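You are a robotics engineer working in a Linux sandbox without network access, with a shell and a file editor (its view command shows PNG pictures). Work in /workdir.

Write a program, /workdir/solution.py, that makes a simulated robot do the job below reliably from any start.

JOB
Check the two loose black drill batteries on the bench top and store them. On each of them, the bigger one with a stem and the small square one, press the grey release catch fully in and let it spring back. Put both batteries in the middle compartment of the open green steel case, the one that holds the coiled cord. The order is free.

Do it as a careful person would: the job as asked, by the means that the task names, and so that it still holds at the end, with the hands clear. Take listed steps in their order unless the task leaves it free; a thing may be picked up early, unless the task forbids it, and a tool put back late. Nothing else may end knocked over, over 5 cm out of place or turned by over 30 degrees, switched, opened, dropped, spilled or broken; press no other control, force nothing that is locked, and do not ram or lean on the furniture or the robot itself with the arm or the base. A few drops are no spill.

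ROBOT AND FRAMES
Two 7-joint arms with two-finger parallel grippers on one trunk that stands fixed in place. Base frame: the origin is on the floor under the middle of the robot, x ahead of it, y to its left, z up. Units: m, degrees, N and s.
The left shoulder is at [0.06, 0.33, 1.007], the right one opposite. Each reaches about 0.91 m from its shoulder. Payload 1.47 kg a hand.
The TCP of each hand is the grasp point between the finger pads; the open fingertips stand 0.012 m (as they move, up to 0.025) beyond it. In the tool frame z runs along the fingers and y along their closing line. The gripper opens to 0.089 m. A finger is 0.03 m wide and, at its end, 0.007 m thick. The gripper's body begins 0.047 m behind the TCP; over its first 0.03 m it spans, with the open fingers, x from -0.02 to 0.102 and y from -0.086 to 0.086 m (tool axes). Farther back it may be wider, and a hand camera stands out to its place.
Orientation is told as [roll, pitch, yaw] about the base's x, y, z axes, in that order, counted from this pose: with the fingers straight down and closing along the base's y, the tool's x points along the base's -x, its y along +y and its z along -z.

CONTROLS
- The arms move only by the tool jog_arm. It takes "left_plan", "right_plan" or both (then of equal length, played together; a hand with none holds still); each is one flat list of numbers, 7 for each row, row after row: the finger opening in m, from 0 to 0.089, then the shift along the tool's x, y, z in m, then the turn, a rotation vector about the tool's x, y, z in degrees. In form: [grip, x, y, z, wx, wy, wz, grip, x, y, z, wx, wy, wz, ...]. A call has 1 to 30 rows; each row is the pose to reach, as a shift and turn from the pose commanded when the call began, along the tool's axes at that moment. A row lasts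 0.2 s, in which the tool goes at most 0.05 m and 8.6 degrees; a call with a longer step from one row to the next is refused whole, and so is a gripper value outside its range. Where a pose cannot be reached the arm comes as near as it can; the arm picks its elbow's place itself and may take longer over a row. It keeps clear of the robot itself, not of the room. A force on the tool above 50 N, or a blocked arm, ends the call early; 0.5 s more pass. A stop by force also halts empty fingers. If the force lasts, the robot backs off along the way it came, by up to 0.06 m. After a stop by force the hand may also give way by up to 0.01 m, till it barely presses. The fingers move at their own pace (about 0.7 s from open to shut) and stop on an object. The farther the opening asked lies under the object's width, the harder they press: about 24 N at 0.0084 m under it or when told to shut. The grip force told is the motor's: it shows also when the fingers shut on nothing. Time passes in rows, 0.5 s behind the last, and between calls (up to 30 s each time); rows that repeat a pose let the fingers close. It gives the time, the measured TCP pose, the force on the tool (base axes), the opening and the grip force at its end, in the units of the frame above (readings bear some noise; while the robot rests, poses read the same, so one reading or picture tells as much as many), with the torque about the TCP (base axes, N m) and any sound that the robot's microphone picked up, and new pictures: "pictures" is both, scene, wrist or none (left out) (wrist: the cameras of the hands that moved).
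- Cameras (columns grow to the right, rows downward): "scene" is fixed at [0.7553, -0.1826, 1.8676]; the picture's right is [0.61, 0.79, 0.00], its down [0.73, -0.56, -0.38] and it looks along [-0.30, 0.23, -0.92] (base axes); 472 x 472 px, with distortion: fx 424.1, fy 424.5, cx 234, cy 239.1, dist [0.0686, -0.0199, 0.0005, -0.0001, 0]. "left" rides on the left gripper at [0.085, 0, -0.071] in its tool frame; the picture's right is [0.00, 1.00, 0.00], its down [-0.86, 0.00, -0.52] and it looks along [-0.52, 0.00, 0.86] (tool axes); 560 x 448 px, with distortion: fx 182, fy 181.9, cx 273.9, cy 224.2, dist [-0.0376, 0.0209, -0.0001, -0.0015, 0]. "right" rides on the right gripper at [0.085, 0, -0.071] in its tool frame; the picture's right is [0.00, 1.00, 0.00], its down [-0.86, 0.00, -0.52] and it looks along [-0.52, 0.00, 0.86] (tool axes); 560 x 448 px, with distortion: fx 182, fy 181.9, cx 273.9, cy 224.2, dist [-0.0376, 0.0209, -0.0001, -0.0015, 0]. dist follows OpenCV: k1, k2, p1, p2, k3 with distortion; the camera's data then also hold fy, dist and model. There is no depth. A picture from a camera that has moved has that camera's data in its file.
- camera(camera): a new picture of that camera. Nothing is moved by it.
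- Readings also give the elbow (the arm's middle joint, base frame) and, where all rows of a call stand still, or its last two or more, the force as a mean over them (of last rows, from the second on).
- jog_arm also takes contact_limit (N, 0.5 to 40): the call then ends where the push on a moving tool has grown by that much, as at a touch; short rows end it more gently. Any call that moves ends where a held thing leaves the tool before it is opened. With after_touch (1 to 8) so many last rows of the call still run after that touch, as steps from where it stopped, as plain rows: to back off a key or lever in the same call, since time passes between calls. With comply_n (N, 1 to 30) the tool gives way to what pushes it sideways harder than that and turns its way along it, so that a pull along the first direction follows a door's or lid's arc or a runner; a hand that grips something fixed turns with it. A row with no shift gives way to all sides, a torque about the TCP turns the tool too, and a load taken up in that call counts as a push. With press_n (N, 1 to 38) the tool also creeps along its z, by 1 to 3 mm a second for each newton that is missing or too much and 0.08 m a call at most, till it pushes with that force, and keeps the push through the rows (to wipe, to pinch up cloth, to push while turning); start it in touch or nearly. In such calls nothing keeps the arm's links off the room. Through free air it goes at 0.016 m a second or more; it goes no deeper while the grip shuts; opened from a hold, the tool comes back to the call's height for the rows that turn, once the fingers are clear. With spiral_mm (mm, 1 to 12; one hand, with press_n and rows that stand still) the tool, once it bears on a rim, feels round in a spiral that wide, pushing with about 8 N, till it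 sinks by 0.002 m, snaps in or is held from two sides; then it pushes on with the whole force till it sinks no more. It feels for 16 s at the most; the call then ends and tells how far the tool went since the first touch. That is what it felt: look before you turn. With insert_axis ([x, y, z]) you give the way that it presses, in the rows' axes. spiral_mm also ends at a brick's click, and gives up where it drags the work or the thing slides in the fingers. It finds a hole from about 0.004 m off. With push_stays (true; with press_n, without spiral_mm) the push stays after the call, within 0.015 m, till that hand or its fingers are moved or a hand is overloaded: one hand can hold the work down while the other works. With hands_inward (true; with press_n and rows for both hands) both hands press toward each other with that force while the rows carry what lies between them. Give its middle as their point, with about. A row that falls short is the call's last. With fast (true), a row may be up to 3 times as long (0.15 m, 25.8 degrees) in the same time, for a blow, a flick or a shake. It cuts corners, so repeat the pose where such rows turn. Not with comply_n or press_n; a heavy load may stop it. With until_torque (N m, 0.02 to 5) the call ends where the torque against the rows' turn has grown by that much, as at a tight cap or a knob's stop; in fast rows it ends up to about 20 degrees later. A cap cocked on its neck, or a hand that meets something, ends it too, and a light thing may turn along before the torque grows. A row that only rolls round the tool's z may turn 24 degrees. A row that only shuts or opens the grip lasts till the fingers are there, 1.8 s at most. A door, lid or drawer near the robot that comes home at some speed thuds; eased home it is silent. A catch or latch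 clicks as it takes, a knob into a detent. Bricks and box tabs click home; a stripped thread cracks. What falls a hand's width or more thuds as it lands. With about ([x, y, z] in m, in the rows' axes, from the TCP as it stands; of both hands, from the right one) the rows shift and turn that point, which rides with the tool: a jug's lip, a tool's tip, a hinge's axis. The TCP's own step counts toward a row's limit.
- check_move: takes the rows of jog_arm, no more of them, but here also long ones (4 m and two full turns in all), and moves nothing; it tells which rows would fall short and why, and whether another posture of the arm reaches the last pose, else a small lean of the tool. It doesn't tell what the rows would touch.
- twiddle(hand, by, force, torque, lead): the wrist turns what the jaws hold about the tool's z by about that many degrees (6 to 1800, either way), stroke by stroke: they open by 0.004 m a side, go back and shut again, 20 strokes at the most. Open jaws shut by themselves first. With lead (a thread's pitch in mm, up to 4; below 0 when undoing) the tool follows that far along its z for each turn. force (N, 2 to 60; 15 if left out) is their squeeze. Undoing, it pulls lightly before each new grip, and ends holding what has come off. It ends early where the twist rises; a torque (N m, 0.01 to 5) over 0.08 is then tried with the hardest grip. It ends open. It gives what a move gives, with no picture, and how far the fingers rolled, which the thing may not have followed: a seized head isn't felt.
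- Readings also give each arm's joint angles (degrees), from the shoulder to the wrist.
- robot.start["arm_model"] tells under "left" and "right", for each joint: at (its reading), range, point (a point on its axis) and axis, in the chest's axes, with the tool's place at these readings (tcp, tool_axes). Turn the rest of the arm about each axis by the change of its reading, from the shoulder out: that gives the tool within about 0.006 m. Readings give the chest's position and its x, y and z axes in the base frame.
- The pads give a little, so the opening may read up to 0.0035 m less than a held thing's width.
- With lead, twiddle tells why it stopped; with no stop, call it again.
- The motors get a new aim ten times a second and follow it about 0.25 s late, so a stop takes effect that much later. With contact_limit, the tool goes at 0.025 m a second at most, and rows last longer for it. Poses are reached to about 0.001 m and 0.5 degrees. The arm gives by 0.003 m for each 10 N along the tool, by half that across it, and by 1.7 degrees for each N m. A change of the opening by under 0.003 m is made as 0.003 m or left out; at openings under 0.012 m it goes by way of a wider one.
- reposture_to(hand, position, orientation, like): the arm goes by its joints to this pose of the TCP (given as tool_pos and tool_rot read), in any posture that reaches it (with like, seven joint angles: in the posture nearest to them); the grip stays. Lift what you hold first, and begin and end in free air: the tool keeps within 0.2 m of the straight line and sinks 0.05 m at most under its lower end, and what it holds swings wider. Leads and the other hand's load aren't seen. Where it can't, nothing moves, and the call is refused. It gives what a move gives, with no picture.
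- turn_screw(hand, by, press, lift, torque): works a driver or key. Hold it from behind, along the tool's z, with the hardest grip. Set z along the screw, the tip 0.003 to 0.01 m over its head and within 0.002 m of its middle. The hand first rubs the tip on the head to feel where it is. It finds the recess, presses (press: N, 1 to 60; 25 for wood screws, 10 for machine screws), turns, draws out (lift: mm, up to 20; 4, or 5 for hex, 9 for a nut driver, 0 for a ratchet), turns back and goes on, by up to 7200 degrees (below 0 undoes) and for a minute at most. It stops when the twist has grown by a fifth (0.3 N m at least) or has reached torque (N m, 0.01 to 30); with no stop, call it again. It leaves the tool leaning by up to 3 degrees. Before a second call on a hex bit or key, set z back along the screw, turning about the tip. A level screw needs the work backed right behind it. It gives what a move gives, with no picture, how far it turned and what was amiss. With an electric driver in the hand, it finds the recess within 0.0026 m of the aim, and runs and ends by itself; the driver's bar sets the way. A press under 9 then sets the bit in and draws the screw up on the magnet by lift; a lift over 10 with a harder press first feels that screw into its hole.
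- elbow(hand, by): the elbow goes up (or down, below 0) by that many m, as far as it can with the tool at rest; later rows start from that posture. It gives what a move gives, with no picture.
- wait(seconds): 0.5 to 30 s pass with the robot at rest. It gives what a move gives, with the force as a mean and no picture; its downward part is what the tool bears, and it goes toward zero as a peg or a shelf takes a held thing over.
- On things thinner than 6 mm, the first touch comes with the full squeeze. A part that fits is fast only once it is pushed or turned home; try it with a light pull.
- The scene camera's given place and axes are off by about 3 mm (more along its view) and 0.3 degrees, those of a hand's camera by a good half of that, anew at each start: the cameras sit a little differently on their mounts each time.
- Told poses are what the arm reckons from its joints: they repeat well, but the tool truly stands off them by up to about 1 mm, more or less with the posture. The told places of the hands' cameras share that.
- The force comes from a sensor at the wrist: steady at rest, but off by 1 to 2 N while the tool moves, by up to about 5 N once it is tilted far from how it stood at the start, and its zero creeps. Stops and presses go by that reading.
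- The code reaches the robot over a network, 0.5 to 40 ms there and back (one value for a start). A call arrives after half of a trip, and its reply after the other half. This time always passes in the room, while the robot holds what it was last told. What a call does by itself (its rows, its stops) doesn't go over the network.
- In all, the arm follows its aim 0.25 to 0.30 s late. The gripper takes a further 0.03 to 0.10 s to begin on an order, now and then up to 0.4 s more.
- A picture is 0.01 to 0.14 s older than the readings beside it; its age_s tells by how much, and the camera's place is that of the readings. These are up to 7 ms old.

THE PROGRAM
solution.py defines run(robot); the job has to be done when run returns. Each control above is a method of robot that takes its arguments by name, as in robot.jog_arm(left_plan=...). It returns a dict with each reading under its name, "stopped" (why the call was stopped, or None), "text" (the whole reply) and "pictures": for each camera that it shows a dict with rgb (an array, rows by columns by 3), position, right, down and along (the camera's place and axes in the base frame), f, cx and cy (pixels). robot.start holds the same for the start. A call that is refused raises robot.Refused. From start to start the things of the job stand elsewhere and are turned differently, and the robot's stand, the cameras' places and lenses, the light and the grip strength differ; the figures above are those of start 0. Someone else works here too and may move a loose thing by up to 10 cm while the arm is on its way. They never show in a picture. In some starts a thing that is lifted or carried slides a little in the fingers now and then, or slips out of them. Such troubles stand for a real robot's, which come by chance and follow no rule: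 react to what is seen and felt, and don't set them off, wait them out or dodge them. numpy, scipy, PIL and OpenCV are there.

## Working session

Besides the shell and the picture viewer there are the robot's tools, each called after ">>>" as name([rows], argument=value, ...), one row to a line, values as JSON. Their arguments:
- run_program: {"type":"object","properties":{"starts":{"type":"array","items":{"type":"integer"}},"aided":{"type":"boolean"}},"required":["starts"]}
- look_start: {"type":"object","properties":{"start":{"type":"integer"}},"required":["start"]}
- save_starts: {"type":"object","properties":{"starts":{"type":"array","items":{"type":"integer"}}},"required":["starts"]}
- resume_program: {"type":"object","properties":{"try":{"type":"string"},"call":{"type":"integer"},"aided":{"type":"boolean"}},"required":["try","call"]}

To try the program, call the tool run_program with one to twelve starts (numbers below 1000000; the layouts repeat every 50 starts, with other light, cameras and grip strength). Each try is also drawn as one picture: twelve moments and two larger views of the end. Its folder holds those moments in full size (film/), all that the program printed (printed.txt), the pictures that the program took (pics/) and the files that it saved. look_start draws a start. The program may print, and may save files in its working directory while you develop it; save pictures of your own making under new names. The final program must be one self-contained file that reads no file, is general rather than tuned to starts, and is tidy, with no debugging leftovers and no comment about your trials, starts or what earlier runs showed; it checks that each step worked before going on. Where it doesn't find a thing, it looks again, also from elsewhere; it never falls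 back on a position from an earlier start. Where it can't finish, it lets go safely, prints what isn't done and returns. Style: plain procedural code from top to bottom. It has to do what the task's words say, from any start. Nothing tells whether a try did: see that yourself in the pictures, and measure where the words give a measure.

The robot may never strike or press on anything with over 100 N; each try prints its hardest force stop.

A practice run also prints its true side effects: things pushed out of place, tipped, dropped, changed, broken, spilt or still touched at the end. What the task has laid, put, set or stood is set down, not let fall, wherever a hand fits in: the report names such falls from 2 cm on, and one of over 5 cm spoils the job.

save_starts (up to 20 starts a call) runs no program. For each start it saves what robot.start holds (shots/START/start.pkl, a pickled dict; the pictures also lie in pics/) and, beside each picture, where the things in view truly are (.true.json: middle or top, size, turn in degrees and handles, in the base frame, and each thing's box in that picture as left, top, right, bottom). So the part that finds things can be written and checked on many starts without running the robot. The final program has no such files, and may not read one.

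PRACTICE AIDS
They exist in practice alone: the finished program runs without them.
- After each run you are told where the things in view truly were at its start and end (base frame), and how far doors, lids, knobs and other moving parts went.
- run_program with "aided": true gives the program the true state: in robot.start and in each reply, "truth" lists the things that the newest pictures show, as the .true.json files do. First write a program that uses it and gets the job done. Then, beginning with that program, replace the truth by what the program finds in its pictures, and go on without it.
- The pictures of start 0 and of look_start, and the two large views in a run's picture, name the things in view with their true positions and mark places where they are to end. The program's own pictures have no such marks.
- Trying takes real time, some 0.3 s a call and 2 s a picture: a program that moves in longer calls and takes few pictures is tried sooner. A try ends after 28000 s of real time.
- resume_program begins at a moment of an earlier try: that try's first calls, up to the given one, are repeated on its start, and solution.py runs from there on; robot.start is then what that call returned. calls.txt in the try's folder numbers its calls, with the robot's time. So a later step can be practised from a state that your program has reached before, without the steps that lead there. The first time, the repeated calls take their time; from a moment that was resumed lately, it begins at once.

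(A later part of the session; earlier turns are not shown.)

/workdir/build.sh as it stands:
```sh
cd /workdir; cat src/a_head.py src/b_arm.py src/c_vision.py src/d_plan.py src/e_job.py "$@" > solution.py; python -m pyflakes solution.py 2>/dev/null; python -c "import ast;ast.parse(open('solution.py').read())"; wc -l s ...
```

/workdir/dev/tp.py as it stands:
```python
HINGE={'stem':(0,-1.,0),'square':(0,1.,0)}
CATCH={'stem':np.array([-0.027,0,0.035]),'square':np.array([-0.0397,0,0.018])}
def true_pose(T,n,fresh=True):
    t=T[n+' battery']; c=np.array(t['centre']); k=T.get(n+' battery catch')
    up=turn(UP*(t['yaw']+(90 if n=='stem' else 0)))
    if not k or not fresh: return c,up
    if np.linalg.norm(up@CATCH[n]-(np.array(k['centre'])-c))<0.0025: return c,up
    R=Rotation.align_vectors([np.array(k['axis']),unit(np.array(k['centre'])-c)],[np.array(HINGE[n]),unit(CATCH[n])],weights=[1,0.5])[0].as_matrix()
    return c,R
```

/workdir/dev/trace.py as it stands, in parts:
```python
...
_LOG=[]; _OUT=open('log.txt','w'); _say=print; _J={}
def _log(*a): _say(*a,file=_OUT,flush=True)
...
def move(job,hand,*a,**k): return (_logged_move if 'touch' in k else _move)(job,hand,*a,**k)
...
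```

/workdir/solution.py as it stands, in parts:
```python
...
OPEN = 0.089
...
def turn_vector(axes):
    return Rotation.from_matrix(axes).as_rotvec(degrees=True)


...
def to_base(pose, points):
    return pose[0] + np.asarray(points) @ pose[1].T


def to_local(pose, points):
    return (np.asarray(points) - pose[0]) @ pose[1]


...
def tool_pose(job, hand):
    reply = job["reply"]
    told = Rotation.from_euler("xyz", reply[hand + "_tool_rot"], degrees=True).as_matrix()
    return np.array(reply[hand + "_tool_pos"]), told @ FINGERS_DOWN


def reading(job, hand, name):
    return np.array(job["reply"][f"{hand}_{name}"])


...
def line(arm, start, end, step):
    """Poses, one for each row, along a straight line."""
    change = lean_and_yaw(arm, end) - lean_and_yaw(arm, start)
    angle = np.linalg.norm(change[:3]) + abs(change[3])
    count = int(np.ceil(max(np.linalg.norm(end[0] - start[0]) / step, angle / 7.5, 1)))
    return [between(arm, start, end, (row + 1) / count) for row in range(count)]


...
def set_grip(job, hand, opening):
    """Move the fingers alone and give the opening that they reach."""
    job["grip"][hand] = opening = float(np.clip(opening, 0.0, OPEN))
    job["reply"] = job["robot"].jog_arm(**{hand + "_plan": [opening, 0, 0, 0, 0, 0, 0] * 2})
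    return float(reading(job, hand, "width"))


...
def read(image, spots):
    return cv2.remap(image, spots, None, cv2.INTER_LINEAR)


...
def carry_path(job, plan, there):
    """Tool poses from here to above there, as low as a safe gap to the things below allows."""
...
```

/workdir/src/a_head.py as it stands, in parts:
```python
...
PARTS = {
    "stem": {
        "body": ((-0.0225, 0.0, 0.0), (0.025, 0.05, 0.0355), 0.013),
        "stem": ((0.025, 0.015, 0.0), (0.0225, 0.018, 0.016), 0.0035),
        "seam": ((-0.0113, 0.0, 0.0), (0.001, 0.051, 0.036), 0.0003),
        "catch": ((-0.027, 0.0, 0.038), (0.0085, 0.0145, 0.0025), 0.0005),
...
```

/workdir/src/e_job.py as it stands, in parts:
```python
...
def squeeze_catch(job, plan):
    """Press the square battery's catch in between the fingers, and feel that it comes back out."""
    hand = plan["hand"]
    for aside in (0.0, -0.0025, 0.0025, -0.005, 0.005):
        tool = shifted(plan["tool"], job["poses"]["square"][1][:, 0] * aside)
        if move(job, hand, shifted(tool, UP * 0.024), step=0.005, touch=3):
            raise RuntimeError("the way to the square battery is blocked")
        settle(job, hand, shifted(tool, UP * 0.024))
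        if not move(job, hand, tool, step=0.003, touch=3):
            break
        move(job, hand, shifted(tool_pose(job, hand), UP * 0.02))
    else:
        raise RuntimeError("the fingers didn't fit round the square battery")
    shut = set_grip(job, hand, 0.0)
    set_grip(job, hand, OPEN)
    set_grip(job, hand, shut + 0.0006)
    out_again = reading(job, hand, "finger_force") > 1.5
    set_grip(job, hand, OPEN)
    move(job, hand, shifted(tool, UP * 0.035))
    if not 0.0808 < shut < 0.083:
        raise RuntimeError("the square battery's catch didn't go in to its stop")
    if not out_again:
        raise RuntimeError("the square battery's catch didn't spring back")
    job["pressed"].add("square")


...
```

>>> run_program(starts=[12,13,14,15,16,17,18,19])

```text
start 12: the program ran to its end; ended at 500 s after 318 calls; force stops 0; side effects: none; picture: runs/012_start12/film.png
truly, at the start (base frame, m): stem battery catch middle [0.58, -0.16, 0.921], turned to -0.0 degrees (shut 0.0, open 7.0); stem battery middle [0.607, -0.16, 0.886], turned -90.0 degrees; steel case middle bay top [0.467, 0.205, 0.854], turned -90.0 degrees; square battery catch middle [0.399, -0.323, 0.891], turned to -0.0 degrees (shut 0.0, open 7.0); square battery middle [0.423, -0.354, 0.873], turned -53.0 degrees; steel drill case latch middle [0.354, 0.05, 0.902], turned to 172.0 degrees (shut 0.0, open 172.0); steel drill case lid middle [0.734, 0.2, 1.06], turned to 121.0 degrees (shut 0.0, open 121.0); old cordless drill trigger middle [0.563, 0.104, 0.883], slid to -0.0 (shut 0.0, open 0.008); old cordless drill middle [0.556, 0.105, 0.883], turned 90.0 degrees; box charger plug middle [0.546, 0.155, 0.871], turned -174.0 degrees; steel case handle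 middle [0.329, 0.197, 0.897], turned to 28.2 degrees (shut 0.0, open 85.0); old cordless drill direction switch middle [0.64, 0.13, 0.882], slid to 0.0 (shut 0.0, open 0.012); box charger cord middle [0.465, 0.225, 0.871]; steel drill case middle [0.506, 0.2, 0.896], turned -90.0 degrees; old cordless drill chuck middle [0.608, 0.212, 0.882], turned to 0.4 degrees (shut 0.0, open 360.0)
truly, at the end (base frame, m): stem battery catch middle [0.424, 0.16, 0.932], turned to -0.0 degrees (shut 0.0, open 7.0); stem battery middle [0.422, 0.192, 0.901], turned 5.0 degrees; steel case middle bay top [0.467, 0.205, 0.854], turned -90.0 degrees; square battery catch middle [0.509, 0.204, 0.908], turned to -0.0 degrees (shut 0.0, open 7.0); square battery middle [0.505, 0.242, 0.887], turned 90.0 degrees; steel drill case latch middle [0.354, 0.35, 0.902], turned to 172.0 degrees (shut 0.0, open 172.0); box charger middle [0.488, 0.342, 0.903], turned -90.0 degrees; compact drill middle [0.561, 0.523, 0.905], turned 90.0 degrees; moulded drill case middle [0.521, 0.714, 0.877], turned -90.0 degrees; steel case handle middle [0.329, 0.197, 0.897], turned to 28.6 degrees (shut 0.0, open 85.0)
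truly, parts that move: stem battery catch turns from 0 (shut) to 7 (open) degrees: -0 at the start, -0 to 7 on the way, -0 at the end; square battery catch turns from 0 (shut) to 7 (open) degrees: -0 at the start, -0 to 7 on the way, -0 at the end; steel drill case latch turns from 0 (shut) to 172 (open) degrees: 172 at the start, 172 to 172 on the way, 172 at the end; steel drill case lid turns from 0 (shut) to 121 (open) degrees: 121 at the start, 121 to 121 on the way, 121 at the end; old cordless drill trigger slides from 0 (shut) to 8 (open) mm: -0 at the start, -0 to -0 on the way, -0 at the end; steel case handle turns from 0 (shut) to 85 (open) degrees: 28.2 at the start, 28.2 to 28.6 on the way, 28.6 at the end; old cordless drill direction switch slides from 0 (shut) to 12 (open) mm: 0 at the start, 0 to 0 on the way, 0 at the end; old cordless drill chuck turns from 0 (shut) to 360 (open) degrees: 0.4 at the start, 0.4 to 0.4 on the way, 0.4 at the end
Setback: the fingertips missed the stem battery's catch
Setback: stopped in row 10 (right hand): the held thing left the tool; the 
Setback: stopped in row 12 (left hand): the held thing left the tool; the c
Setback: stopped in row 11 (left hand): the held thing left the tool; the c
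Setback: stopped in row 17 (left hand): the held thing left the tool; the c
Both catches are pressed and both batteries are stored.

start 13: the program ran to its end; ended at 377 s after 235 calls; force stops 0; side effects: none; picture: runs/012_start13/film.png
truly, at the start (base frame, m): stem battery catch middle [0.58, -0.11, 0.921], turned to -0.0 degrees (shut 0.0, open 7.0); stem battery middle [0.607, -0.11, 0.886], turned -90.0 degrees; steel case middle bay top [0.467, 0.255, 0.854], turned -90.0 degrees; square battery catch middle [0.562, -0.231, 0.891], turned to -0.0 degrees (shut 0.0, open 7.0); square battery middle [0.536, -0.26, 0.873], turned -132.0 degrees; steel drill case latch middle [0.354, 0.1, 0.902], turned to 172.0 degrees (shut 0.0, open 172.0); steel case handle middle [0.329, 0.247, 0.897], turned to 28.2 degrees (shut 0.0, open 85.0); old cordless drill trigger middle [0.563, 0.154, 0.883], slid to -0.0 (shut 0.0, open 0.008); old cordless drill middle [0.556, 0.155, 0.883], turned 90.0 degrees; box charger plug middle [0.546, 0.205, 0.871], turned -174.0 degrees; box charger cord middle [0.465, 0.275, 0.871]; steel drill case middle [0.506, 0.25, 0.896], turned -90.0 degrees; steel drill case lid middle [0.734, 0.25, 1.06], turned to 121.0 degrees (shut 0.0, open 121.0); old cordless drill chuck middle [0.608, 0.262, 0.882], turned to 0.4 degrees (shut 0.0, open 360.0); steel drill case latch middle [0.354, 0.4, 0.902], turned to 172.0 degrees (shut 0.0, open 172.0); box charger middle [0.488, 0.392, 0.903], turned -90.0 degrees
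truly, at the end (base frame, m): stem battery catch middle [0.393, 0.214, 0.912], turned to -0.0 degrees (shut 0.0, open 7.0); stem battery middle [0.428, 0.241, 0.914], turned -73.0 degrees; steel case middle bay top [0.467, 0.256, 0.854], turned -90.0 degrees; square battery catch middle [0.504, 0.333, 0.9], turned to -0.0 degrees (shut 0.0, open 7.0); square battery middle [0.502, 0.292, 0.885], turned -89.0 degrees; steel drill case latch middle [0.355, 0.401, 0.902], turned to 172.0 degrees (shut 0.0, open 172.0); box charger middle [0.488, 0.393, 0.903], turned -90.0 degrees; steel case handle middle [0.33, 0.248, 0.897], turned to 29.2 degrees (shut 0.0, open 85.0); compact drill trigger middle [0.577, 0.572, 0.905], slid to -0.0 (shut 0.0, open 0.008); compact drill middle [0.561, 0.573, 0.905], turned 90.0 degrees; box charger cord middle [0.463, 0.272, 0.866]; steel drill case middle [0.506, 0.251, 0.896], turned -90.0 degrees
truly, parts that move: stem battery catch turns from 0 (shut) to 7 (open) degrees: -0 at the start, -0 to 7 on the way, -0 at the end; square battery catch turns from 0 (shut) to 7 (open) degrees: -0 at the start, -0 to 7 on the way, -0 at the end; steel drill case latch turns from 0 (shut) to 172 (open) degrees: 172 at the start, 172 to 172 on the way, 172 at the end; steel case handle turns from 0 (shut) to 85 (open) degrees: 28.2 at the start, 28.2 to 29.2 on the way, 29.2 at the end; old cordless drill trigger slides from 0 (shut) to 8 (open) mm: -0 at the start, -0 to -0 on the way, -0 at the end; steel drill case lid turns from 0 (shut) to 121 (open) degrees: 121 at the start, 121 to 121 on the way, 121 at the end; old cordless drill chuck turns from 0 (shut) to 360 (open) degrees: 0.4 at the start, 0.4 to 0.9 on the way, 0.9 at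 the end; steel drill case latch turns from 0 (shut) to 172 (open) degrees: 172 at the start, 172 to 172 on the way, 172 at the end
Setback: stopped in row 19 (right hand): the held thing left the tool; the 
Setback: stopped in row 6 (right hand): the held thing left the tool; the c
Setback: stopped in row 8 (left hand): the held thing left the tool; the co
Both catches are pressed and both batteries are stored.

start 14: the program ran to its end; ended at 222 s after 143 calls; force stops 0; side effects: none; picture: runs/012_start14/film.png
truly, at the start (base frame, m): stem battery catch middle [0.58, -0.16, 0.921], turned to -0.0 degrees (shut 0.0, open 7.0); stem battery middle [0.607, -0.16, 0.886], turned -90.0 degrees; steel case middle bay top [0.467, 0.205, 0.854], turned -90.0 degrees; square battery catch middle [0.419, -0.081, 0.891], turned to -0.0 degrees (shut 0.0, open 7.0); square battery middle [0.457, -0.073, 0.873], turned 12.0 degrees; steel drill case latch middle [0.354, 0.05, 0.902], turned to 172.0 degrees (shut 0.0, open 172.0); steel case handle middle [0.329, 0.197, 0.897], turned to 28.2 degrees (shut 0.0, open 85.0); box charger cord middle [0.465, 0.225, 0.871]; steel drill case latch middle [0.354, 0.35, 0.902], turned to 172.0 degrees (shut 0.0, open 172.0)
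truly, at the end (base frame, m): stem battery catch middle [0.434, 0.156, 0.932], turned to -0.0 degrees (shut 0.0, open 7.0); stem battery middle [0.434, 0.187, 0.899], turned 0.0 degrees; steel case middle bay top [0.467, 0.205, 0.854], turned -90.0 degrees; square battery catch middle [0.5, 0.205, 0.907], turned to -0.0 degrees (shut 0.0, open 7.0); square battery middle [0.499, 0.243, 0.885], turned 91.0 degrees; steel drill case latch middle [0.354, 0.35, 0.902], turned to 172.0 degrees (shut 0.0, open 172.0); box charger middle [0.488, 0.342, 0.903], turned -90.0 degrees; compact drill middle [0.561, 0.523, 0.905], turned 90.0 degrees; moulded drill case middle [0.521, 0.714, 0.877], turned -90.0 degrees; steel case handle middle [0.329, 0.197, 0.897], turned to 28.5 degrees (shut 0.0, open 85.0)
truly, parts that move: stem battery catch turns from 0 (shut) to 7 (open) degrees: -0 at the start, -0 to 7 on the way, -0 at the end; square battery catch turns from 0 (shut) to 7 (open) degrees: -0 at the start, -0 to 7 on the way, -0 at the end; steel drill case latch turns from 0 (shut) to 172 (open) degrees: 172 at the start, 172 to 172 on the way, 172 at the end; steel case handle turns from 0 (shut) to 85 (open) degrees: 28.2 at the start, 28.2 to 28.5 on the way, 28.5 at the end; steel drill case latch turns from 0 (shut) to 172 (open) degrees: 172 at the start, 172 to 172 on the way, 172 at the end; steel drill case latch turns from 0 (shut) to 172 (open) degrees: 172 at the start, 172 to 172 on the way, 172 at the end; compact drill trigger slides from 0 (shut) to 8 (open) mm: -0 at the start, -0 to -0 on the way, -0 at the end; steel drill case lid turns from 0 (shut) to 121 (open) degrees: 121 at the start, 121 to 121 on the way, 121 at the end
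Both catches are pressed and both batteries are stored.

start 15: the program ran to its end; ended at 282 s after 171 calls; force stops 0; side effects: none; picture: runs/012_start15/film.png
truly, at the start (base frame, m): stem battery catch middle [0.58, -0.26, 0.921], turned to -0.0 degrees (shut 0.0, open 7.0); stem battery middle [0.607, -0.26, 0.886], turned -90.0 degrees; steel case middle bay top [0.467, 0.105, 0.854], turned -90.0 degrees; square battery catch middle [0.491, -0.43, 0.891], turned to -0.0 degrees (shut 0.0, open 7.0); square battery middle [0.456, -0.447, 0.873], turned -154.0 degrees; steel drill case latch middle [0.354, -0.05, 0.902], turned to 172.0 degrees (shut 0.0, open 172.0); steel case handle middle [0.329, 0.097, 0.897], turned to 28.2 degrees (shut 0.0, open 85.0); old cordless drill trigger middle [0.563, 0.004, 0.883], slid to -0.0 (shut 0.0, open 0.008); box charger cord middle [0.465, 0.125, 0.871]; box charger plug middle [0.546, 0.055, 0.871], turned -174.0 degrees; old cordless drill middle [0.556, 0.005, 0.883], turned 90.0 degrees; steel drill case middle [0.506, 0.1, 0.896], turned -90.0 degrees; steel drill case latch middle [0.354, 0.25, 0.902], turned to 172.0 degrees (shut 0.0, open 172.0); old cordless drill chuck middle [0.608, 0.112, 0.882], turned to 0.4 degrees (shut 0.0, open 360.0); box charger middle [0.488, 0.242, 0.903], turned -90.0 degrees; old cordless drill direction switch middle [0.64, 0.03, 0.882], slid to 0.0 (shut 0.0, open 0.012)
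truly, at the end (base frame, m): stem battery catch middle [0.431, 0.057, 0.932], turned to -0.0 degrees (shut 0.0, open 7.0); stem battery middle [0.431, 0.088, 0.9], turned 0.0 degrees; steel case middle bay top [0.467, 0.105, 0.854], turned -90.0 degrees; square battery catch middle [0.494, 0.18, 0.9], turned to -0.0 degrees (shut 0.0, open 7.0); square battery middle [0.495, 0.14, 0.885], turned -89.0 degrees; moulded drill case middle [0.521, 0.614, 0.877], turned -90.0 degrees; steel drill case latch middle [0.354, 0.25, 0.902], turned to 172.0 degrees (shut 0.0, open 172.0); compact drill middle [0.561, 0.423, 0.905], turned 90.0 degrees; box charger middle [0.488, 0.242, 0.903], turned -90.0 degrees
truly, parts that move: stem battery catch turns from 0 (shut) to 7 (open) degrees: -0 at the start, -0 to 7 on the way, -0 at the end; square battery catch turns from 0 (shut) to 7 (open) degrees: -0 at the start, -0 to 7 on the way, -0 at the end; steel drill case latch turns from 0 (shut) to 172 (open) degrees: 172 at the start, 172 to 172 on the way, 172 at the end; steel case handle turns from 0 (shut) to 85 (open) degrees: 28.2 at the start, 28.2 to 28.4 on the way, 28.4 at the end; old cordless drill trigger slides from 0 (shut) to 8 (open) mm: -0 at the start, -0 to -0 on the way, -0 at the end; steel drill case latch turns from 0 (shut) to 172 (open) degrees: 172 at the start, 172 to 172 on the way, 172 at the end; old cordless drill chuck turns from 0 (shut) to 360 (open) degrees: 0.4 at the start, 0.4 to 0.4 on the way, 0.4 at the end; old cordless drill direction switch slides from 0 (shut) to 12 (open) mm: 0 at the start, 0 to 0 on the way, 0 at the end
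Setback: stopped in row 9 (right hand): the held thing left the tool; the c
Both catches are pressed and both batteries are stored.

start 16: the program ran to its end; ended at 282 s after 179 calls; force stops 0; side effects: none; picture: runs/012_start16/film.png
truly, at the start (base frame, m): stem battery catch middle [0.63, -0.21, 0.921], turned to -0.0 degrees (shut 0.0, open 7.0); stem battery middle [0.657, -0.21, 0.886], turned -90.0 degrees; steel case middle bay top [0.517, 0.155, 0.854], turned -90.0 degrees; square battery catch middle [0.458, -0.243, 0.891], turned to -0.0 degrees (shut 0.0, open 7.0); square battery middle [0.454, -0.282, 0.873], turned -96.0 degrees; steel drill case latch middle [0.404, 0.0, 0.902], turned to 172.0 degrees (shut 0.0, open 172.0); steel case handle middle [0.379, 0.147, 0.897], turned to 28.2 degrees (shut 0.0, open 85.0); old cordless drill trigger middle [0.613, 0.054, 0.883], slid to -0.0 (shut 0.0, open 0.008); old cordless drill middle [0.606, 0.055, 0.883], turned 90.0 degrees; steel drill case lid middle [0.784, 0.15, 1.06], turned to 121.0 degrees (shut 0.0, open 121.0); box charger plug middle [0.596, 0.105, 0.871], turned -174.0 degrees; box charger cord middle [0.515, 0.175, 0.871]; steel drill case middle [0.556, 0.15, 0.896], turned -90.0 degrees; old cordless drill direction switch middle [0.69, 0.08, 0.882], slid to 0.0 (shut 0.0, open 0.012); old cordless drill chuck middle [0.658, 0.162, 0.882], turned to 0.4 degrees (shut 0.0, open 360.0); box charger middle [0.538, 0.292, 0.903], turned -90.0 degrees
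truly, at the end (base frame, m): stem battery catch middle [0.477, 0.108, 0.932], turned to -0.0 degrees (shut 0.0, open 7.0); stem battery middle [0.475, 0.139, 0.9], turned 5.0 degrees; steel case middle bay top [0.517, 0.155, 0.854], turned -90.0 degrees; square battery catch middle [0.56, 0.156, 0.907], turned to -0.0 degrees (shut 0.0, open 7.0); square battery middle [0.556, 0.194, 0.887], turned 90.0 degrees; steel drill case latch middle [0.404, 0.3, 0.902], turned to 172.0 degrees (shut 0.0, open 172.0); box charger middle [0.538, 0.292, 0.903], turned -90.0 degrees; moulded drill case middle [0.571, 0.664, 0.877], turned -90.0 degrees
truly, parts that move: stem battery catch turns from 0 (shut) to 7 (open) degrees: -0 at the start, -0 to 7 on the way, -0 at the end; square battery catch turns from 0 (shut) to 7 (open) degrees: -0 at the start, -0 to 7 on the way, -0 at the end; steel drill case latch turns from 0 (shut) to 172 (open) degrees: 172 at the start, 172 to 172 on the way, 172 at the end; steel case handle turns from 0 (shut) to 85 (open) degrees: 28.2 at the start, 28.2 to 28.6 on the way, 28.6 at the end; old cordless drill trigger slides from 0 (shut) to 8 (open) mm: -0 at the start, -0 to -0 on the way, -0 at the end; steel drill case lid turns from 0 (shut) to 121 (open) degrees: 121 at the start, 121 to 121 on the way, 121 at the end; old cordless drill direction switch slides from 0 (shut) to 12 (open) mm: 0 at the start, 0 to 0 on the way, -0 at the end; old cordless drill chuck turns from 0 (shut) to 360 (open) degrees: 0.4 at the start, 0.4 to 0.4 on the way, 0.4 at the end
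Setback: stopped in row 10 (right hand): the held thing left the tool; the 
Both catches are pressed and both batteries are stored.

start 17: the program ran to its end; ended at 210 s after 149 calls; force stops 0; side effects: none; picture: runs/012_start17/film.png
truly, at the start (base frame, m): stem battery catch middle [0.63, -0.21, 0.921], turned to -0.0 degrees (shut 0.0, open 7.0); stem battery middle [0.657, -0.21, 0.886], turned -90.0 degrees; steel case middle bay top [0.517, 0.155, 0.854], turned -90.0 degrees; square battery catch middle [0.478, -0.445, 0.891], turned to -0.0 degrees (shut 0.0, open 7.0); square battery middle [0.517, -0.447, 0.873], turned -3.0 degrees; steel drill case latch middle [0.404, 0.0, 0.902], turned to 172.0 degrees (shut 0.0, open 172.0); steel case handle middle [0.379, 0.147, 0.897], turned to 28.2 degrees (shut 0.0, open 85.0)
truly, at the end (base frame, m): stem battery catch middle [0.482, 0.108, 0.932], turned to -0.0 degrees (shut 0.0, open 7.0); stem battery middle [0.481, 0.139, 0.9], turned 0.0 degrees; steel case middle bay top [0.517, 0.155, 0.854], turned -90.0 degrees; square battery catch middle [0.547, 0.157, 0.907], turned to -0.0 degrees (shut 0.0, open 7.0); square battery middle [0.546, 0.195, 0.885], turned 91.0 degrees; steel drill case latch middle [0.404, 0.3, 0.902], turned to 172.0 degrees (shut 0.0, open 172.0); box charger middle [0.538, 0.292, 0.903], turned -90.0 degrees; moulded drill case middle [0.571, 0.664, 0.877], turned -90.0 degrees; compact drill trigger middle [0.627, 0.472, 0.905], slid to -0.0 (shut 0.0, open 0.008)
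truly, parts that move: stem battery catch turns from 0 (shut) to 7 (open) degrees: -0 at the start, -0 to 7 on the way, -0 at the end; square battery catch turns from 0 (shut) to 7 (open) degrees: -0 at the start, -0 to 7 on the way, -0 at the end; steel drill case latch turns from 0 (shut) to 172 (open) degrees: 172 at the start, 172 to 172 on the way, 172 at the end; steel case handle turns from 0 (shut) to 85 (open) degrees: 28.2 at the start, 28.2 to 28.5 on the way, 28.5 at the end; compact drill trigger slides from 0 (shut) to 8 (open) mm: -0 at the start, -0 to -0 on the way, -0 at the end; steel drill case lid turns from 0 (shut) to 121 (open) degrees: 121 at the start, 121 to 121 on the way, 121 at the end; old cordless drill chuck turns from 0 (shut) to 360 (open) degrees: 0.4 at the start, 0.4 to 0.4 on the way, 0.4 at the end; steel drill case latch turns from 0 (shut) to 172 (open) degrees: 172 at the start, 172 to 172 on the way, 172 at the end
Both catches are pressed and both batteries are stored.

start 18: the program ran to its end; ended at 427 s after 262 calls; force stops 0; side effects: none; picture: runs/012_start18/film.png
truly, at the start (base frame, m): stem battery catch middle [0.58, -0.21, 0.921], turned to -0.0 degrees (shut 0.0, open 7.0); stem battery middle [0.607, -0.21, 0.886], turned -90.0 degrees; steel case middle bay top [0.467, 0.155, 0.854], turned -90.0 degrees; square battery catch middle [0.409, -0.247, 0.891], turned to -0.0 degrees (shut 0.0, open 7.0); square battery middle [0.395, -0.21, 0.873], turned 111.0 degrees; steel drill case latch middle [0.354, 0.0, 0.902], turned to 172.0 degrees (shut 0.0, open 172.0); steel case handle middle [0.329, 0.147, 0.897], turned to 28.2 degrees (shut 0.0, open 85.0); box charger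 cord middle [0.465, 0.175, 0.871]; old cordless drill trigger middle [0.563, 0.054, 0.883], slid to -0.0 (shut 0.0, open 0.008); box charger plug middle [0.546, 0.105, 0.871], turned -174.0 degrees; old cordless drill middle [0.556, 0.055, 0.883], turned 90.0 degrees; steel drill case latch middle [0.354, 0.3, 0.902], turned to 172.0 degrees (shut 0.0, open 172.0); steel drill case middle [0.506, 0.15, 0.896], turned -90.0 degrees
truly, at the end (base frame, m): stem battery catch middle [0.436, 0.108, 0.932], turned to -0.0 degrees (shut 0.0, open 7.0); stem battery middle [0.436, 0.139, 0.9], turned -1.0 degrees; steel case middle bay top [0.467, 0.155, 0.854], turned -90.0 degrees; square battery catch middle [0.51, 0.154, 0.908], turned to -0.0 degrees (shut 0.0, open 7.0); square battery middle [0.508, 0.191, 0.885], turned 90.0 degrees; steel drill case latch middle [0.354, 0.3, 0.902], turned to 172.0 degrees (shut 0.0, open 172.0); moulded drill case middle [0.521, 0.664, 0.877], turned -90.0 degrees; box charger middle [0.488, 0.292, 0.903], turned -90.0 degrees; compact drill middle [0.561, 0.473, 0.905], turned 90.0 degrees
truly, parts that move: stem battery catch turns from 0 (shut) to 7 (open) degrees: -0 at the start, -0 to 7 on the way, -0 at the end; square battery catch turns from 0 (shut) to 7 (open) degrees: -0 at the start, -0 to 7 on the way, -0 at the end; steel drill case latch turns from 0 (shut) to 172 (open) degrees: 172 at the start, 172 to 172 on the way, 172 at the end; steel case handle turns from 0 (shut) to 85 (open) degrees: 28.2 at the start, 28.2 to 28.5 on the way, 28.5 at the end; old cordless drill trigger slides from 0 (shut) to 8 (open) mm: -0 at the start, -0 to -0 on the way, -0 at the end; steel drill case latch turns from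 0 (shut) to 172 (open) degrees: 172 at the start, 172 to 172 on the way, 172 at the end; steel drill case latch turns from 0 (shut) to 172 (open) degrees: 172 at the start, 172 to 172 on the way, 172 at the end; compact drill trigger slides from 0 (shut) to 8 (open) mm: -0 at the start, -0 to -0 on the way, -0 at the end
Setback: stopped in row 12 (left hand): the held thing left the tool; the c
Setback: stopped in row 4 (left hand): the held thing left the tool; the co
Setback: stopped in row 5 (left hand): the held thing left the tool; the co
Setback: stopped in row 5 (left hand): the held thing left the tool; the co
Both catches are pressed and both batteries are stored.

start 19: the program ran to its end; ended at 319 s after 218 calls; force stops 0; side effects: none; picture: runs/012_start19/film.png
truly, at the start (base frame, m): stem battery catch middle [0.63, -0.21, 0.921], turned to -0.0 degrees (shut 0.0, open 7.0); stem battery middle [0.657, -0.21, 0.886], turned -90.0 degrees; steel case middle bay top [0.517, 0.155, 0.854], turned -90.0 degrees; square battery catch middle [0.504, -0.144, 0.891], turned to -0.0 degrees (shut 0.0, open 7.0); square battery middle [0.477, -0.172, 0.873], turned -133.0 degrees; steel drill case latch middle [0.404, 0.0, 0.902], turned to 172.0 degrees (shut 0.0, open 172.0); steel case handle middle [0.379, 0.147, 0.897], turned to 28.2 degrees (shut 0.0, open 85.0); box charger cord middle [0.515, 0.175, 0.871]; steel drill case latch middle [0.404, 0.3, 0.902], turned to 172.0 degrees (shut 0.0, open 172.0); steel drill case middle [0.556, 0.15, 0.896], turned -90.0 degrees; box charger plug middle [0.596, 0.105, 0.871], turned -174.0 degrees; old cordless drill trigger middle [0.613, 0.054, 0.883], slid to -0.0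 (shut 0.0, open 0.008); old cordless drill middle [0.606, 0.055, 0.883], turned 90.0 degrees; box charger middle [0.538, 0.292, 0.903], turned -90.0 degrees
truly, at the end (base frame, m): stem battery catch middle [0.483, 0.107, 0.932], turned to -0.0 degrees (shut 0.0, open 7.0); stem battery middle [0.481, 0.138, 0.9], turned 3.0 degrees; steel case middle bay top [0.517, 0.155, 0.854], turned -90.0 degrees; square battery catch middle [0.557, 0.154, 0.907], turned to -0.0 degrees (shut 0.0, open 7.0); square battery middle [0.554, 0.193, 0.887], turned 91.0 degrees; steel drill case latch middle [0.404, 0.3, 0.902], turned to 172.0 degrees (shut 0.0, open 172.0); box charger middle [0.538, 0.292, 0.903], turned -90.0 degrees; moulded drill case middle [0.571, 0.664, 0.877], turned -90.0 degrees; compact drill trigger middle [0.627, 0.472, 0.905], slid to -0.0 (shut 0.0, open 0.008)
truly, parts that move: stem battery catch turns from 0 (shut) to 7 (open) degrees: -0 at the start, -0 to 7 on the way, -0 at the end; square battery catch turns from 0 (shut) to 7 (open) degrees: -0 at the start, -0 to 7 on the way, -0 at the end; steel drill case latch turns from 0 (shut) to 172 (open) degrees: 172 at the start, 172 to 172 on the way, 172 at the end; steel case handle turns from 0 (shut) to 85 (open) degrees: 28.2 at the start, 28.2 to 28.4 on the way, 28.4 at the end; steel drill case latch turns from 0 (shut) to 172 (open) degrees: 172 at the start, 172 to 172 on the way, 172 at the end; old cordless drill trigger slides from 0 (shut) to 8 (open) mm: -0 at the start, -0 to -0 on the way, -0 at the end; steel drill case latch turns from 0 (shut) to 172 (open) degrees: 172 at the start, 172 to 172 on the way, 172 at the end; compact drill trigger slides from 0 (shut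) to 8 (open) mm: -0 at the start, -0 to -0 on the way, -0 at the end
Setback: the square battery's catch didn't spring back
Setback: stopped in row 5 (left hand): the held thing left the tool; the co
Both catches are pressed and both batteries are stored.
```

```bash
cd /workdir && f(){ cut -c1-260 | sed 's/ up \[0.0, 0.0, -\?1.0\]//g;s/np.float64//g'; }; for s in 12 13 14 15 16 17 18 19; do grep -A2 "set_grip.*w0.08[12][0-9]* [12][0-9]\.[0-9]" runs/012_start$s/log.txt | grep -o "w0.08.*" | tr '\n' ' '; echo; done; grep "STOCK\|next_step\|deliver\|find_in_case\|lower" runs/012_start13/log.txt | tail -n +4 | f
```

```text
w0.082 28.2  w0.0888 0.1  w0.0848 5.5  
w0.0818 25.6  w0.0888 0.1  w0.0845 6.0  
w0.0815 27.6  w0.0887 0.0  w0.0815 12.2  w0.0887 0.1  
w0.0816 27.7  w0.089 0.0  w0.0816 11.3  w0.089 0.0  
w0.0816 27.8  w0.0888 0.0  w0.0816 11.4  w0.0888 0.0  
w0.0815 27.7  w0.0887 0.0  w0.0815 12.0  w0.0887 0.1  
w0.0821 21.3  w0.0888 0.0  w0.0853 4.6  
w0.082 27.4  w0.0888 0.0  w0.0864 0.1  w0.0816 27.6  w0.0888 0.0  w0.082 11.4  w0.0883 0.1  
91.5 next_step  -> (carry, {cost: 3.4969, name: stem, hand: right, tool: [[0.5838, -0.1335, 0.9086] yaw 90.3 up [-0.17, 0.0, -0.98]], width: 0.0500, opening: 0.0720, place: [[0.4261, 0.2433, 0.896] yaw 90.1]})  (0.3s)
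deliver RAISED RuntimeError('stopped in row 19 (right hand): the held thing left the tool; the commanded pose is now the measured one') | time: 104.7 left_tool_pos: [0.2906, 0.5209, 1.1889] left_tool_rot: [0.1, 19.7, -180.0] left_wrist_force: [-0.1, 0.4, 0.4] 
123.0 find_in_case stem  -> ([[0.4316, 0.1121, 0.9143] yaw 0.9 up [-0.83, -0.56, 0.01]], 0.9471)  (7.7s)
123.0 find_in_case square  -> ([[0.5258, 0.4074, 0.9747] yaw -104.7 up [-0.03, 0.9, -0.44]], 0.0558)  (4.4s)
STOCK {'stem': ([-0.033, -0.144, 0.06], [-0.8, -0.6, 0.0]), 'square': ([0.071, -0.514, 0.019], [0.0, 0.0, 1.0])} set() {'right': (1.5), 'left': (0.1)} pic 35
147.3 next_step  -> (carry, {cost: 2.3278, name: stem, hand: right, tool: [[0.444, 0.1118, 0.9646] yaw 0.3 up [-0.17, -0.01, -0.98]], width: 0.0710, opening: 0.0890, place: [[0.4261, 0.2433, 0.911] yaw 90.1 up [0.0, -1.0, 0.0]]})  (0.1s)
175.2 lower right  -> True [0.4265, 0.2087, 0.9497] [0.1, 46.2, -89.9] F[0.1, -3.1, 3.9] T[0.05, -0.06, -0.02] w0.0719 26.2 
175.2 deliver  -> True  (0.1s)
193.1 find_in_case stem  -> ([[0.4258, 0.245, 0.9166] yaw 89.2 up [0.22, -0.97, 0.06]], 0.6854)  (1.3s)
193.1 find_in_case square  -> ([[0.3864, 0.406, 0.9773] yaw 22.3 up [0.82, -0.41, -0.39]], 0.0592)  (4.7s)
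STOCK {'stem': ([-0.038, -0.011, 0.063], [0.2, -1.0, 0.1]), 'square': ([0.071, -0.514, 0.017], [0.0, 0.0, 1.0])} {'stem'} {'right': (1.5), 'left': (0.1)} pic 44
210.7 next_step  -> (carry, {cost: 5.9035, name: square, hand: right, tool: [[0.5306, -0.2632, 0.8943] yaw 47.2 up [0.34, 0.04, -0.94]], width: 0.0560, opening: 0.0780, place: [[0.492, 0.2918, 0.883] yaw -89.9]})  (0.6s)
deliver RAISED RuntimeError('stopped in row 6 (right hand): the held thing left the tool; the commanded pose is now the measured one') | time: 227.2 left_tool_pos: [0.2886, 0.5194, 1.1906] left_tool_rot: [-0.1, 19.9, 179.9] left_wrist_force: [0.5, 0.6, 0.4] le
243.3 find_in_case stem  -> ([[0.4254, 0.2446, 0.9165] yaw 89.8 up [0.21, -0.98, 0.06]], 0.6808)  (1.2s)
243.3 find_in_case square  -> ([[0.3863, 0.4049, 0.979] yaw 22.9 up [0.82, -0.42, -0.4]], 0.0616)  (4.7s)
STOCK {'stem': ([-0.039, -0.011, 0.063], [0.2, -1.0, 0.1]), 'square': ([0.073, -0.505, 0.019], [0.0, 0.0, 1.0])} {'stem'} {'right': (1.5), 'left': (0.1)} pic 55
261.0 next_step  -> (carry, {cost: 6.4000, name: square, hand: left, tool: [[0.5389, -0.2414, 0.888] yaw -123.2 up [0.34, -0.13, -0.93]], width: 0.0560, opening: 0.0780, place: [[0.492, 0.2918, 0.883] yaw 90.1]})  (0.9s)
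deliver RAISED RuntimeError('stopped in row 8 (left hand): the held thing left the tool; the commanded pose is now the measured one') | time: 283.4 left_tool_pos: [0.5305, -0.2068, 0.9367] left_tool_rot: [2.7, 13.5, 88.8] left_wrist_force: [0.7, 0.7, -0.4] lef
297.9 find_in_case stem  -> ([[0.4257, 0.2452, 0.9166] yaw 89.2 up [0.22, -0.97, 0.06]], 0.6737)  (1.1s)
297.9 find_in_case square  -> ([[0.3851, 0.4037, 0.9765] yaw 23.7 up [0.84, -0.39, -0.38]], 0.0705)  (4.2s)
STOCK {'stem': ([-0.038, -0.011, 0.063], [0.2, -1.0, 0.1]), 'square': ([0.073, -0.488, 0.019], [0.0, 0.0, 1.0])} {'stem'} {'right': (1.5), 'left': (0.1)} pic 66
316.0 next_step  -> (carry, {cost: 4.2157, name: square, hand: left, tool: [[0.543, -0.2229, 0.8866] yaw -116.5 up [0.5, 0.0, -0.87]], width: 0.0560, opening: 0.0780, place: [[0.5001, 0.2839, 0.883] yaw -89.9]})  (0.3s)
330.0 next_step  -> (carry, {cost: 2.8000, name: square, hand: left, tool: [[0.5855, -0.1343, 0.8882] yaw -113.6 up [0.34, 0.0, -0.94]], width: 0.0560, opening: 0.0780, place: [[0.5, 0.2919, 0.883] yaw -89.9]})  (0.2s)
354.0 lower left  -> True [0.5, 0.3005, 0.9017] [-0.1, 20.4, 90.2] F[1.3, 2.0, 3.8] T[-0.34, 0.15, 0.02] w0.0561 25.4 
354.0 deliver  -> True  (0.1s)
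370.3 find_in_case stem  -> ([[0.4251, 0.245, 0.9168] yaw 89.5 up [0.22, -0.97, 0.07]], 0.6479)  (1.1s)
370.3 find_in_case square  -> ([[0.5012, 0.2942, 0.8852] yaw -88.7 up [0.08, -0.06, 1.0]], 0.9067)  (0.9s)
STOCK {'stem': ([-0.039, -0.011, 0.063], [0.2, -1.0, 0.1]), 'square': ([0.037, 0.038, 0.031], [0.1, -0.1, 1.0])} {'square', 'stem'} {'right': (1.5), 'left': (0.1)} pic 73
370.3 next_step  -> (None, None)  (0.0s)
```

View /workdir/runs/012_start13/film.png

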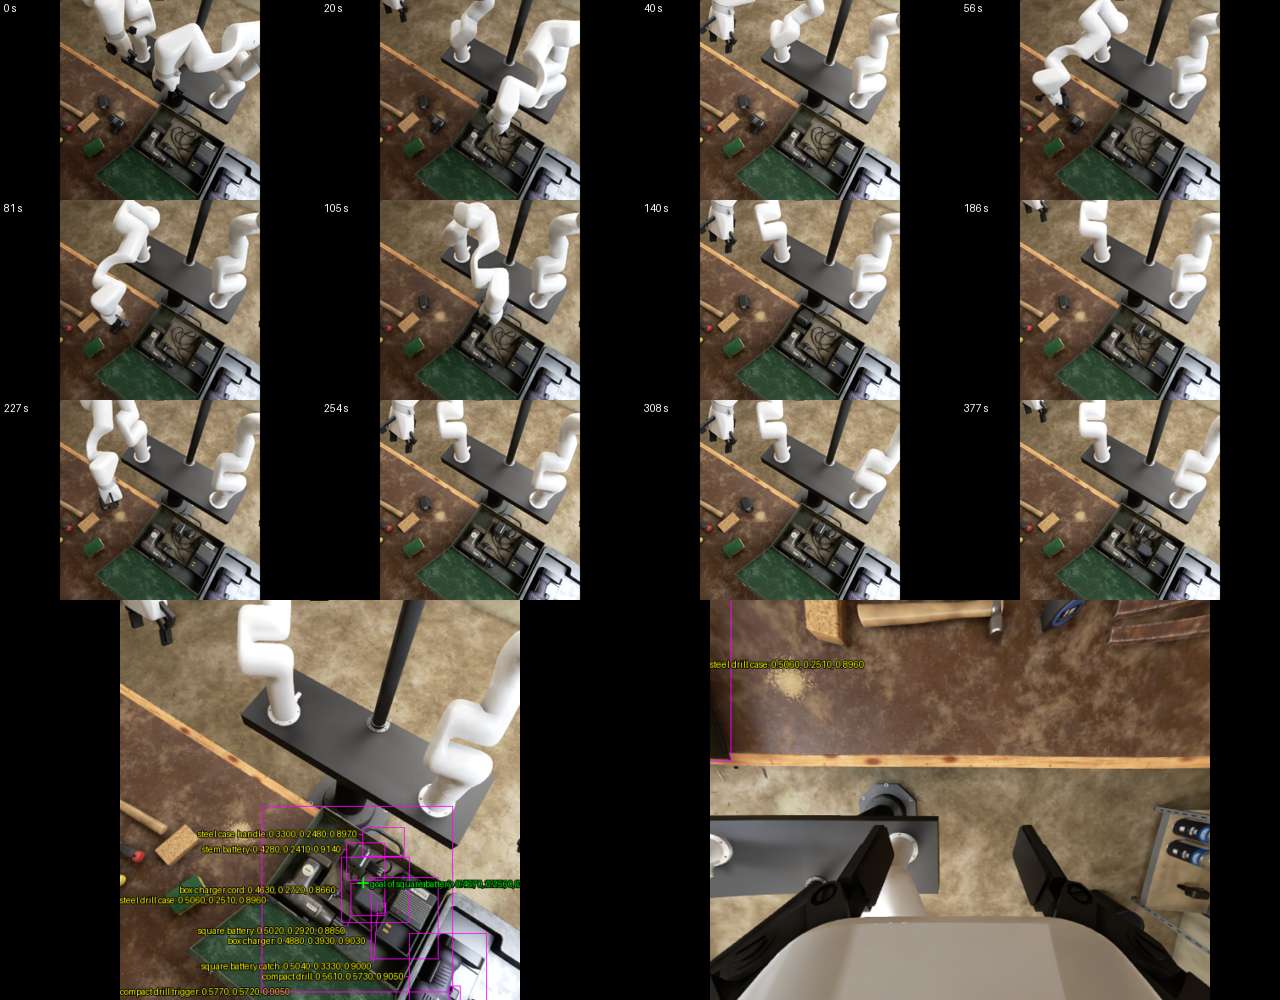

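```bash
cd /workdir && python3 - <<'E'
def sub(f,a,b):
    s=open(f).read(); assert s.count(a)==1,(f,a,s.count(a)); open(f,'w').write(s.replace(a,b))
sub('src/e_job.py','''    set_grip(job, hand, shut + 0.0006)
    out_again = reading(job, hand, "finger_force") > 1.5
''','''    out_again = set_grip(job, hand, shut + 0.0006) > shut + 0.002 or reading(job, hand, "finger_force") > 1.5
''')
E
cat > dev/drop.py <<'E'


# ---- practice only: drop the battery on purpose over the case
_D={'n':{'stem':0,'square':0}}
MOST_SETBACKS=14
_deliver=deliver
def deliver(job,plan,there):
    name,hand=plan['name'],plan['hand']
    rng=_D.setdefault('rng',np.random.default_rng(int(abs(job['robot'].start['left_tool_pos'][0])*1e5)+SEED))
    if _D['n'][name]<3 and to_local(job['case'],there[0])[1]>-0.15:
        arm=job['arms'][hand]; here=tool_pose(job,hand); path=carry_path(job,plan,there)
        poses=[p for a,b in zip([here]+path,path) for p in line(arm,a,b,0.04)]
        load=to_local(plan['tool'],job['poses'][name][0])
        ys=np.array([to_local(job['case'],to_base(p,load))[1] for p in poses])
        y=rng.uniform(max(ys[0],-0.25),max(ys[0],-0.06)+0.001)
        k=max(int(np.argmax(ys>=y)),4); k=min(k,len(poses)-1)
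        if k>20: move(job,hand,*poses[:k-12]); poses=poses[k-12:]; k=12
        here=tool_pose(job,hand); rows=poses[:k+1]
        P=[float(x) for i,(p,a) in enumerate(rows) for x in (0 if i<k else min(plan['width']+0.016,OPEN),*to_local(here,p),*turn_vector(here[1].T@a))]
        job['grip'][hand]=min(plan['width']+0.016,OPEN)
        job['reply']=job['robot'].jog_arm(**{hand+'_plan':P}); _D['n'][name]+=1
        _log('DROP',name,round(y,3)); raise RuntimeError('drop')
    return _deliver(job,plan,there)
_print=print
def print(*a):
    if 'drop' not in str(a): _print(*a)
SEED=0
E
cat build.sh; sh build.sh dev/trace.py dev/drop.py; tail -3 solution.py
```

```text
cd /workdir; cat src/a_head.py src/b_arm.py src/c_vision.py src/d_plan.py src/e_job.py "$@" > solution.py; python -m pyflakes solution.py 2>/dev/null; python -c "import ast;ast.parse(open('solution.py').read())"; wc -l solution.py
1514 solution.py
def print(*a):
    if 'drop' not in str(a): _print(*a)
SEED=0
```

```bash
cd /workdir && cat dev/tp.py >> dev/drop.py && cat >> dev/drop.py <<'E'
_T={}
class _Proxy:
    def __init__(s,r): s._r=r
    def __getattr__(s,k): return getattr(s._r,k)
    def camera(s,**k):
        q=s._r.camera(**k); _T.update({x['name']:x for x in q.get('truth',[])}); return q
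_take2=take_picture
def take_picture(job,camera):
    p=_take2(job,camera); _LOG[-1]['truth']=dict(_T); return p
_stock2=take_stock
def take_stock(job):
    _stock2(job); s=''
    for n in PARTS:
        if n+' battery' in _T:
            t=true_pose(_T,n); p=job['poses'].get(n)
            s+=f" {n} {to_local(job['case'],t[0]).round(3).tolist()} {t[1][2].round(1).tolist()} "+(f"err {1000*np.linalg.norm(p[0]-t[0]):.0f}mm {np.linalg.norm(turn_vector(p[1]@t[1].T)):.0f}deg" if p else 'LOST')
    _log('TRUE',s)
_run2=run
def run(robot): _run2(_Proxy(robot))
E
cat > dev/drops.sh <<'E'
#!/bin/sh
for d in "$@"; do echo "== $d"; grep "PRINT\|^TRUE\|next_step\|^DROP" $d/log.txt | awk '/^DROP/{on=1} on' | sed 's/, tool:.*width: 0.0/ w/;s/, opening.*//;s/^[0-9.]* next_step  -> (carry, {cost:/   plan/;s/name: //;s/hand: //;s/-0\.0\([],]\)/0\1/g' | cut -c1-170; done
E
chmod +x dev/drops.sh; sh build.sh dev/trace.py dev/drop.py
```

```text
1542 solution.py
```

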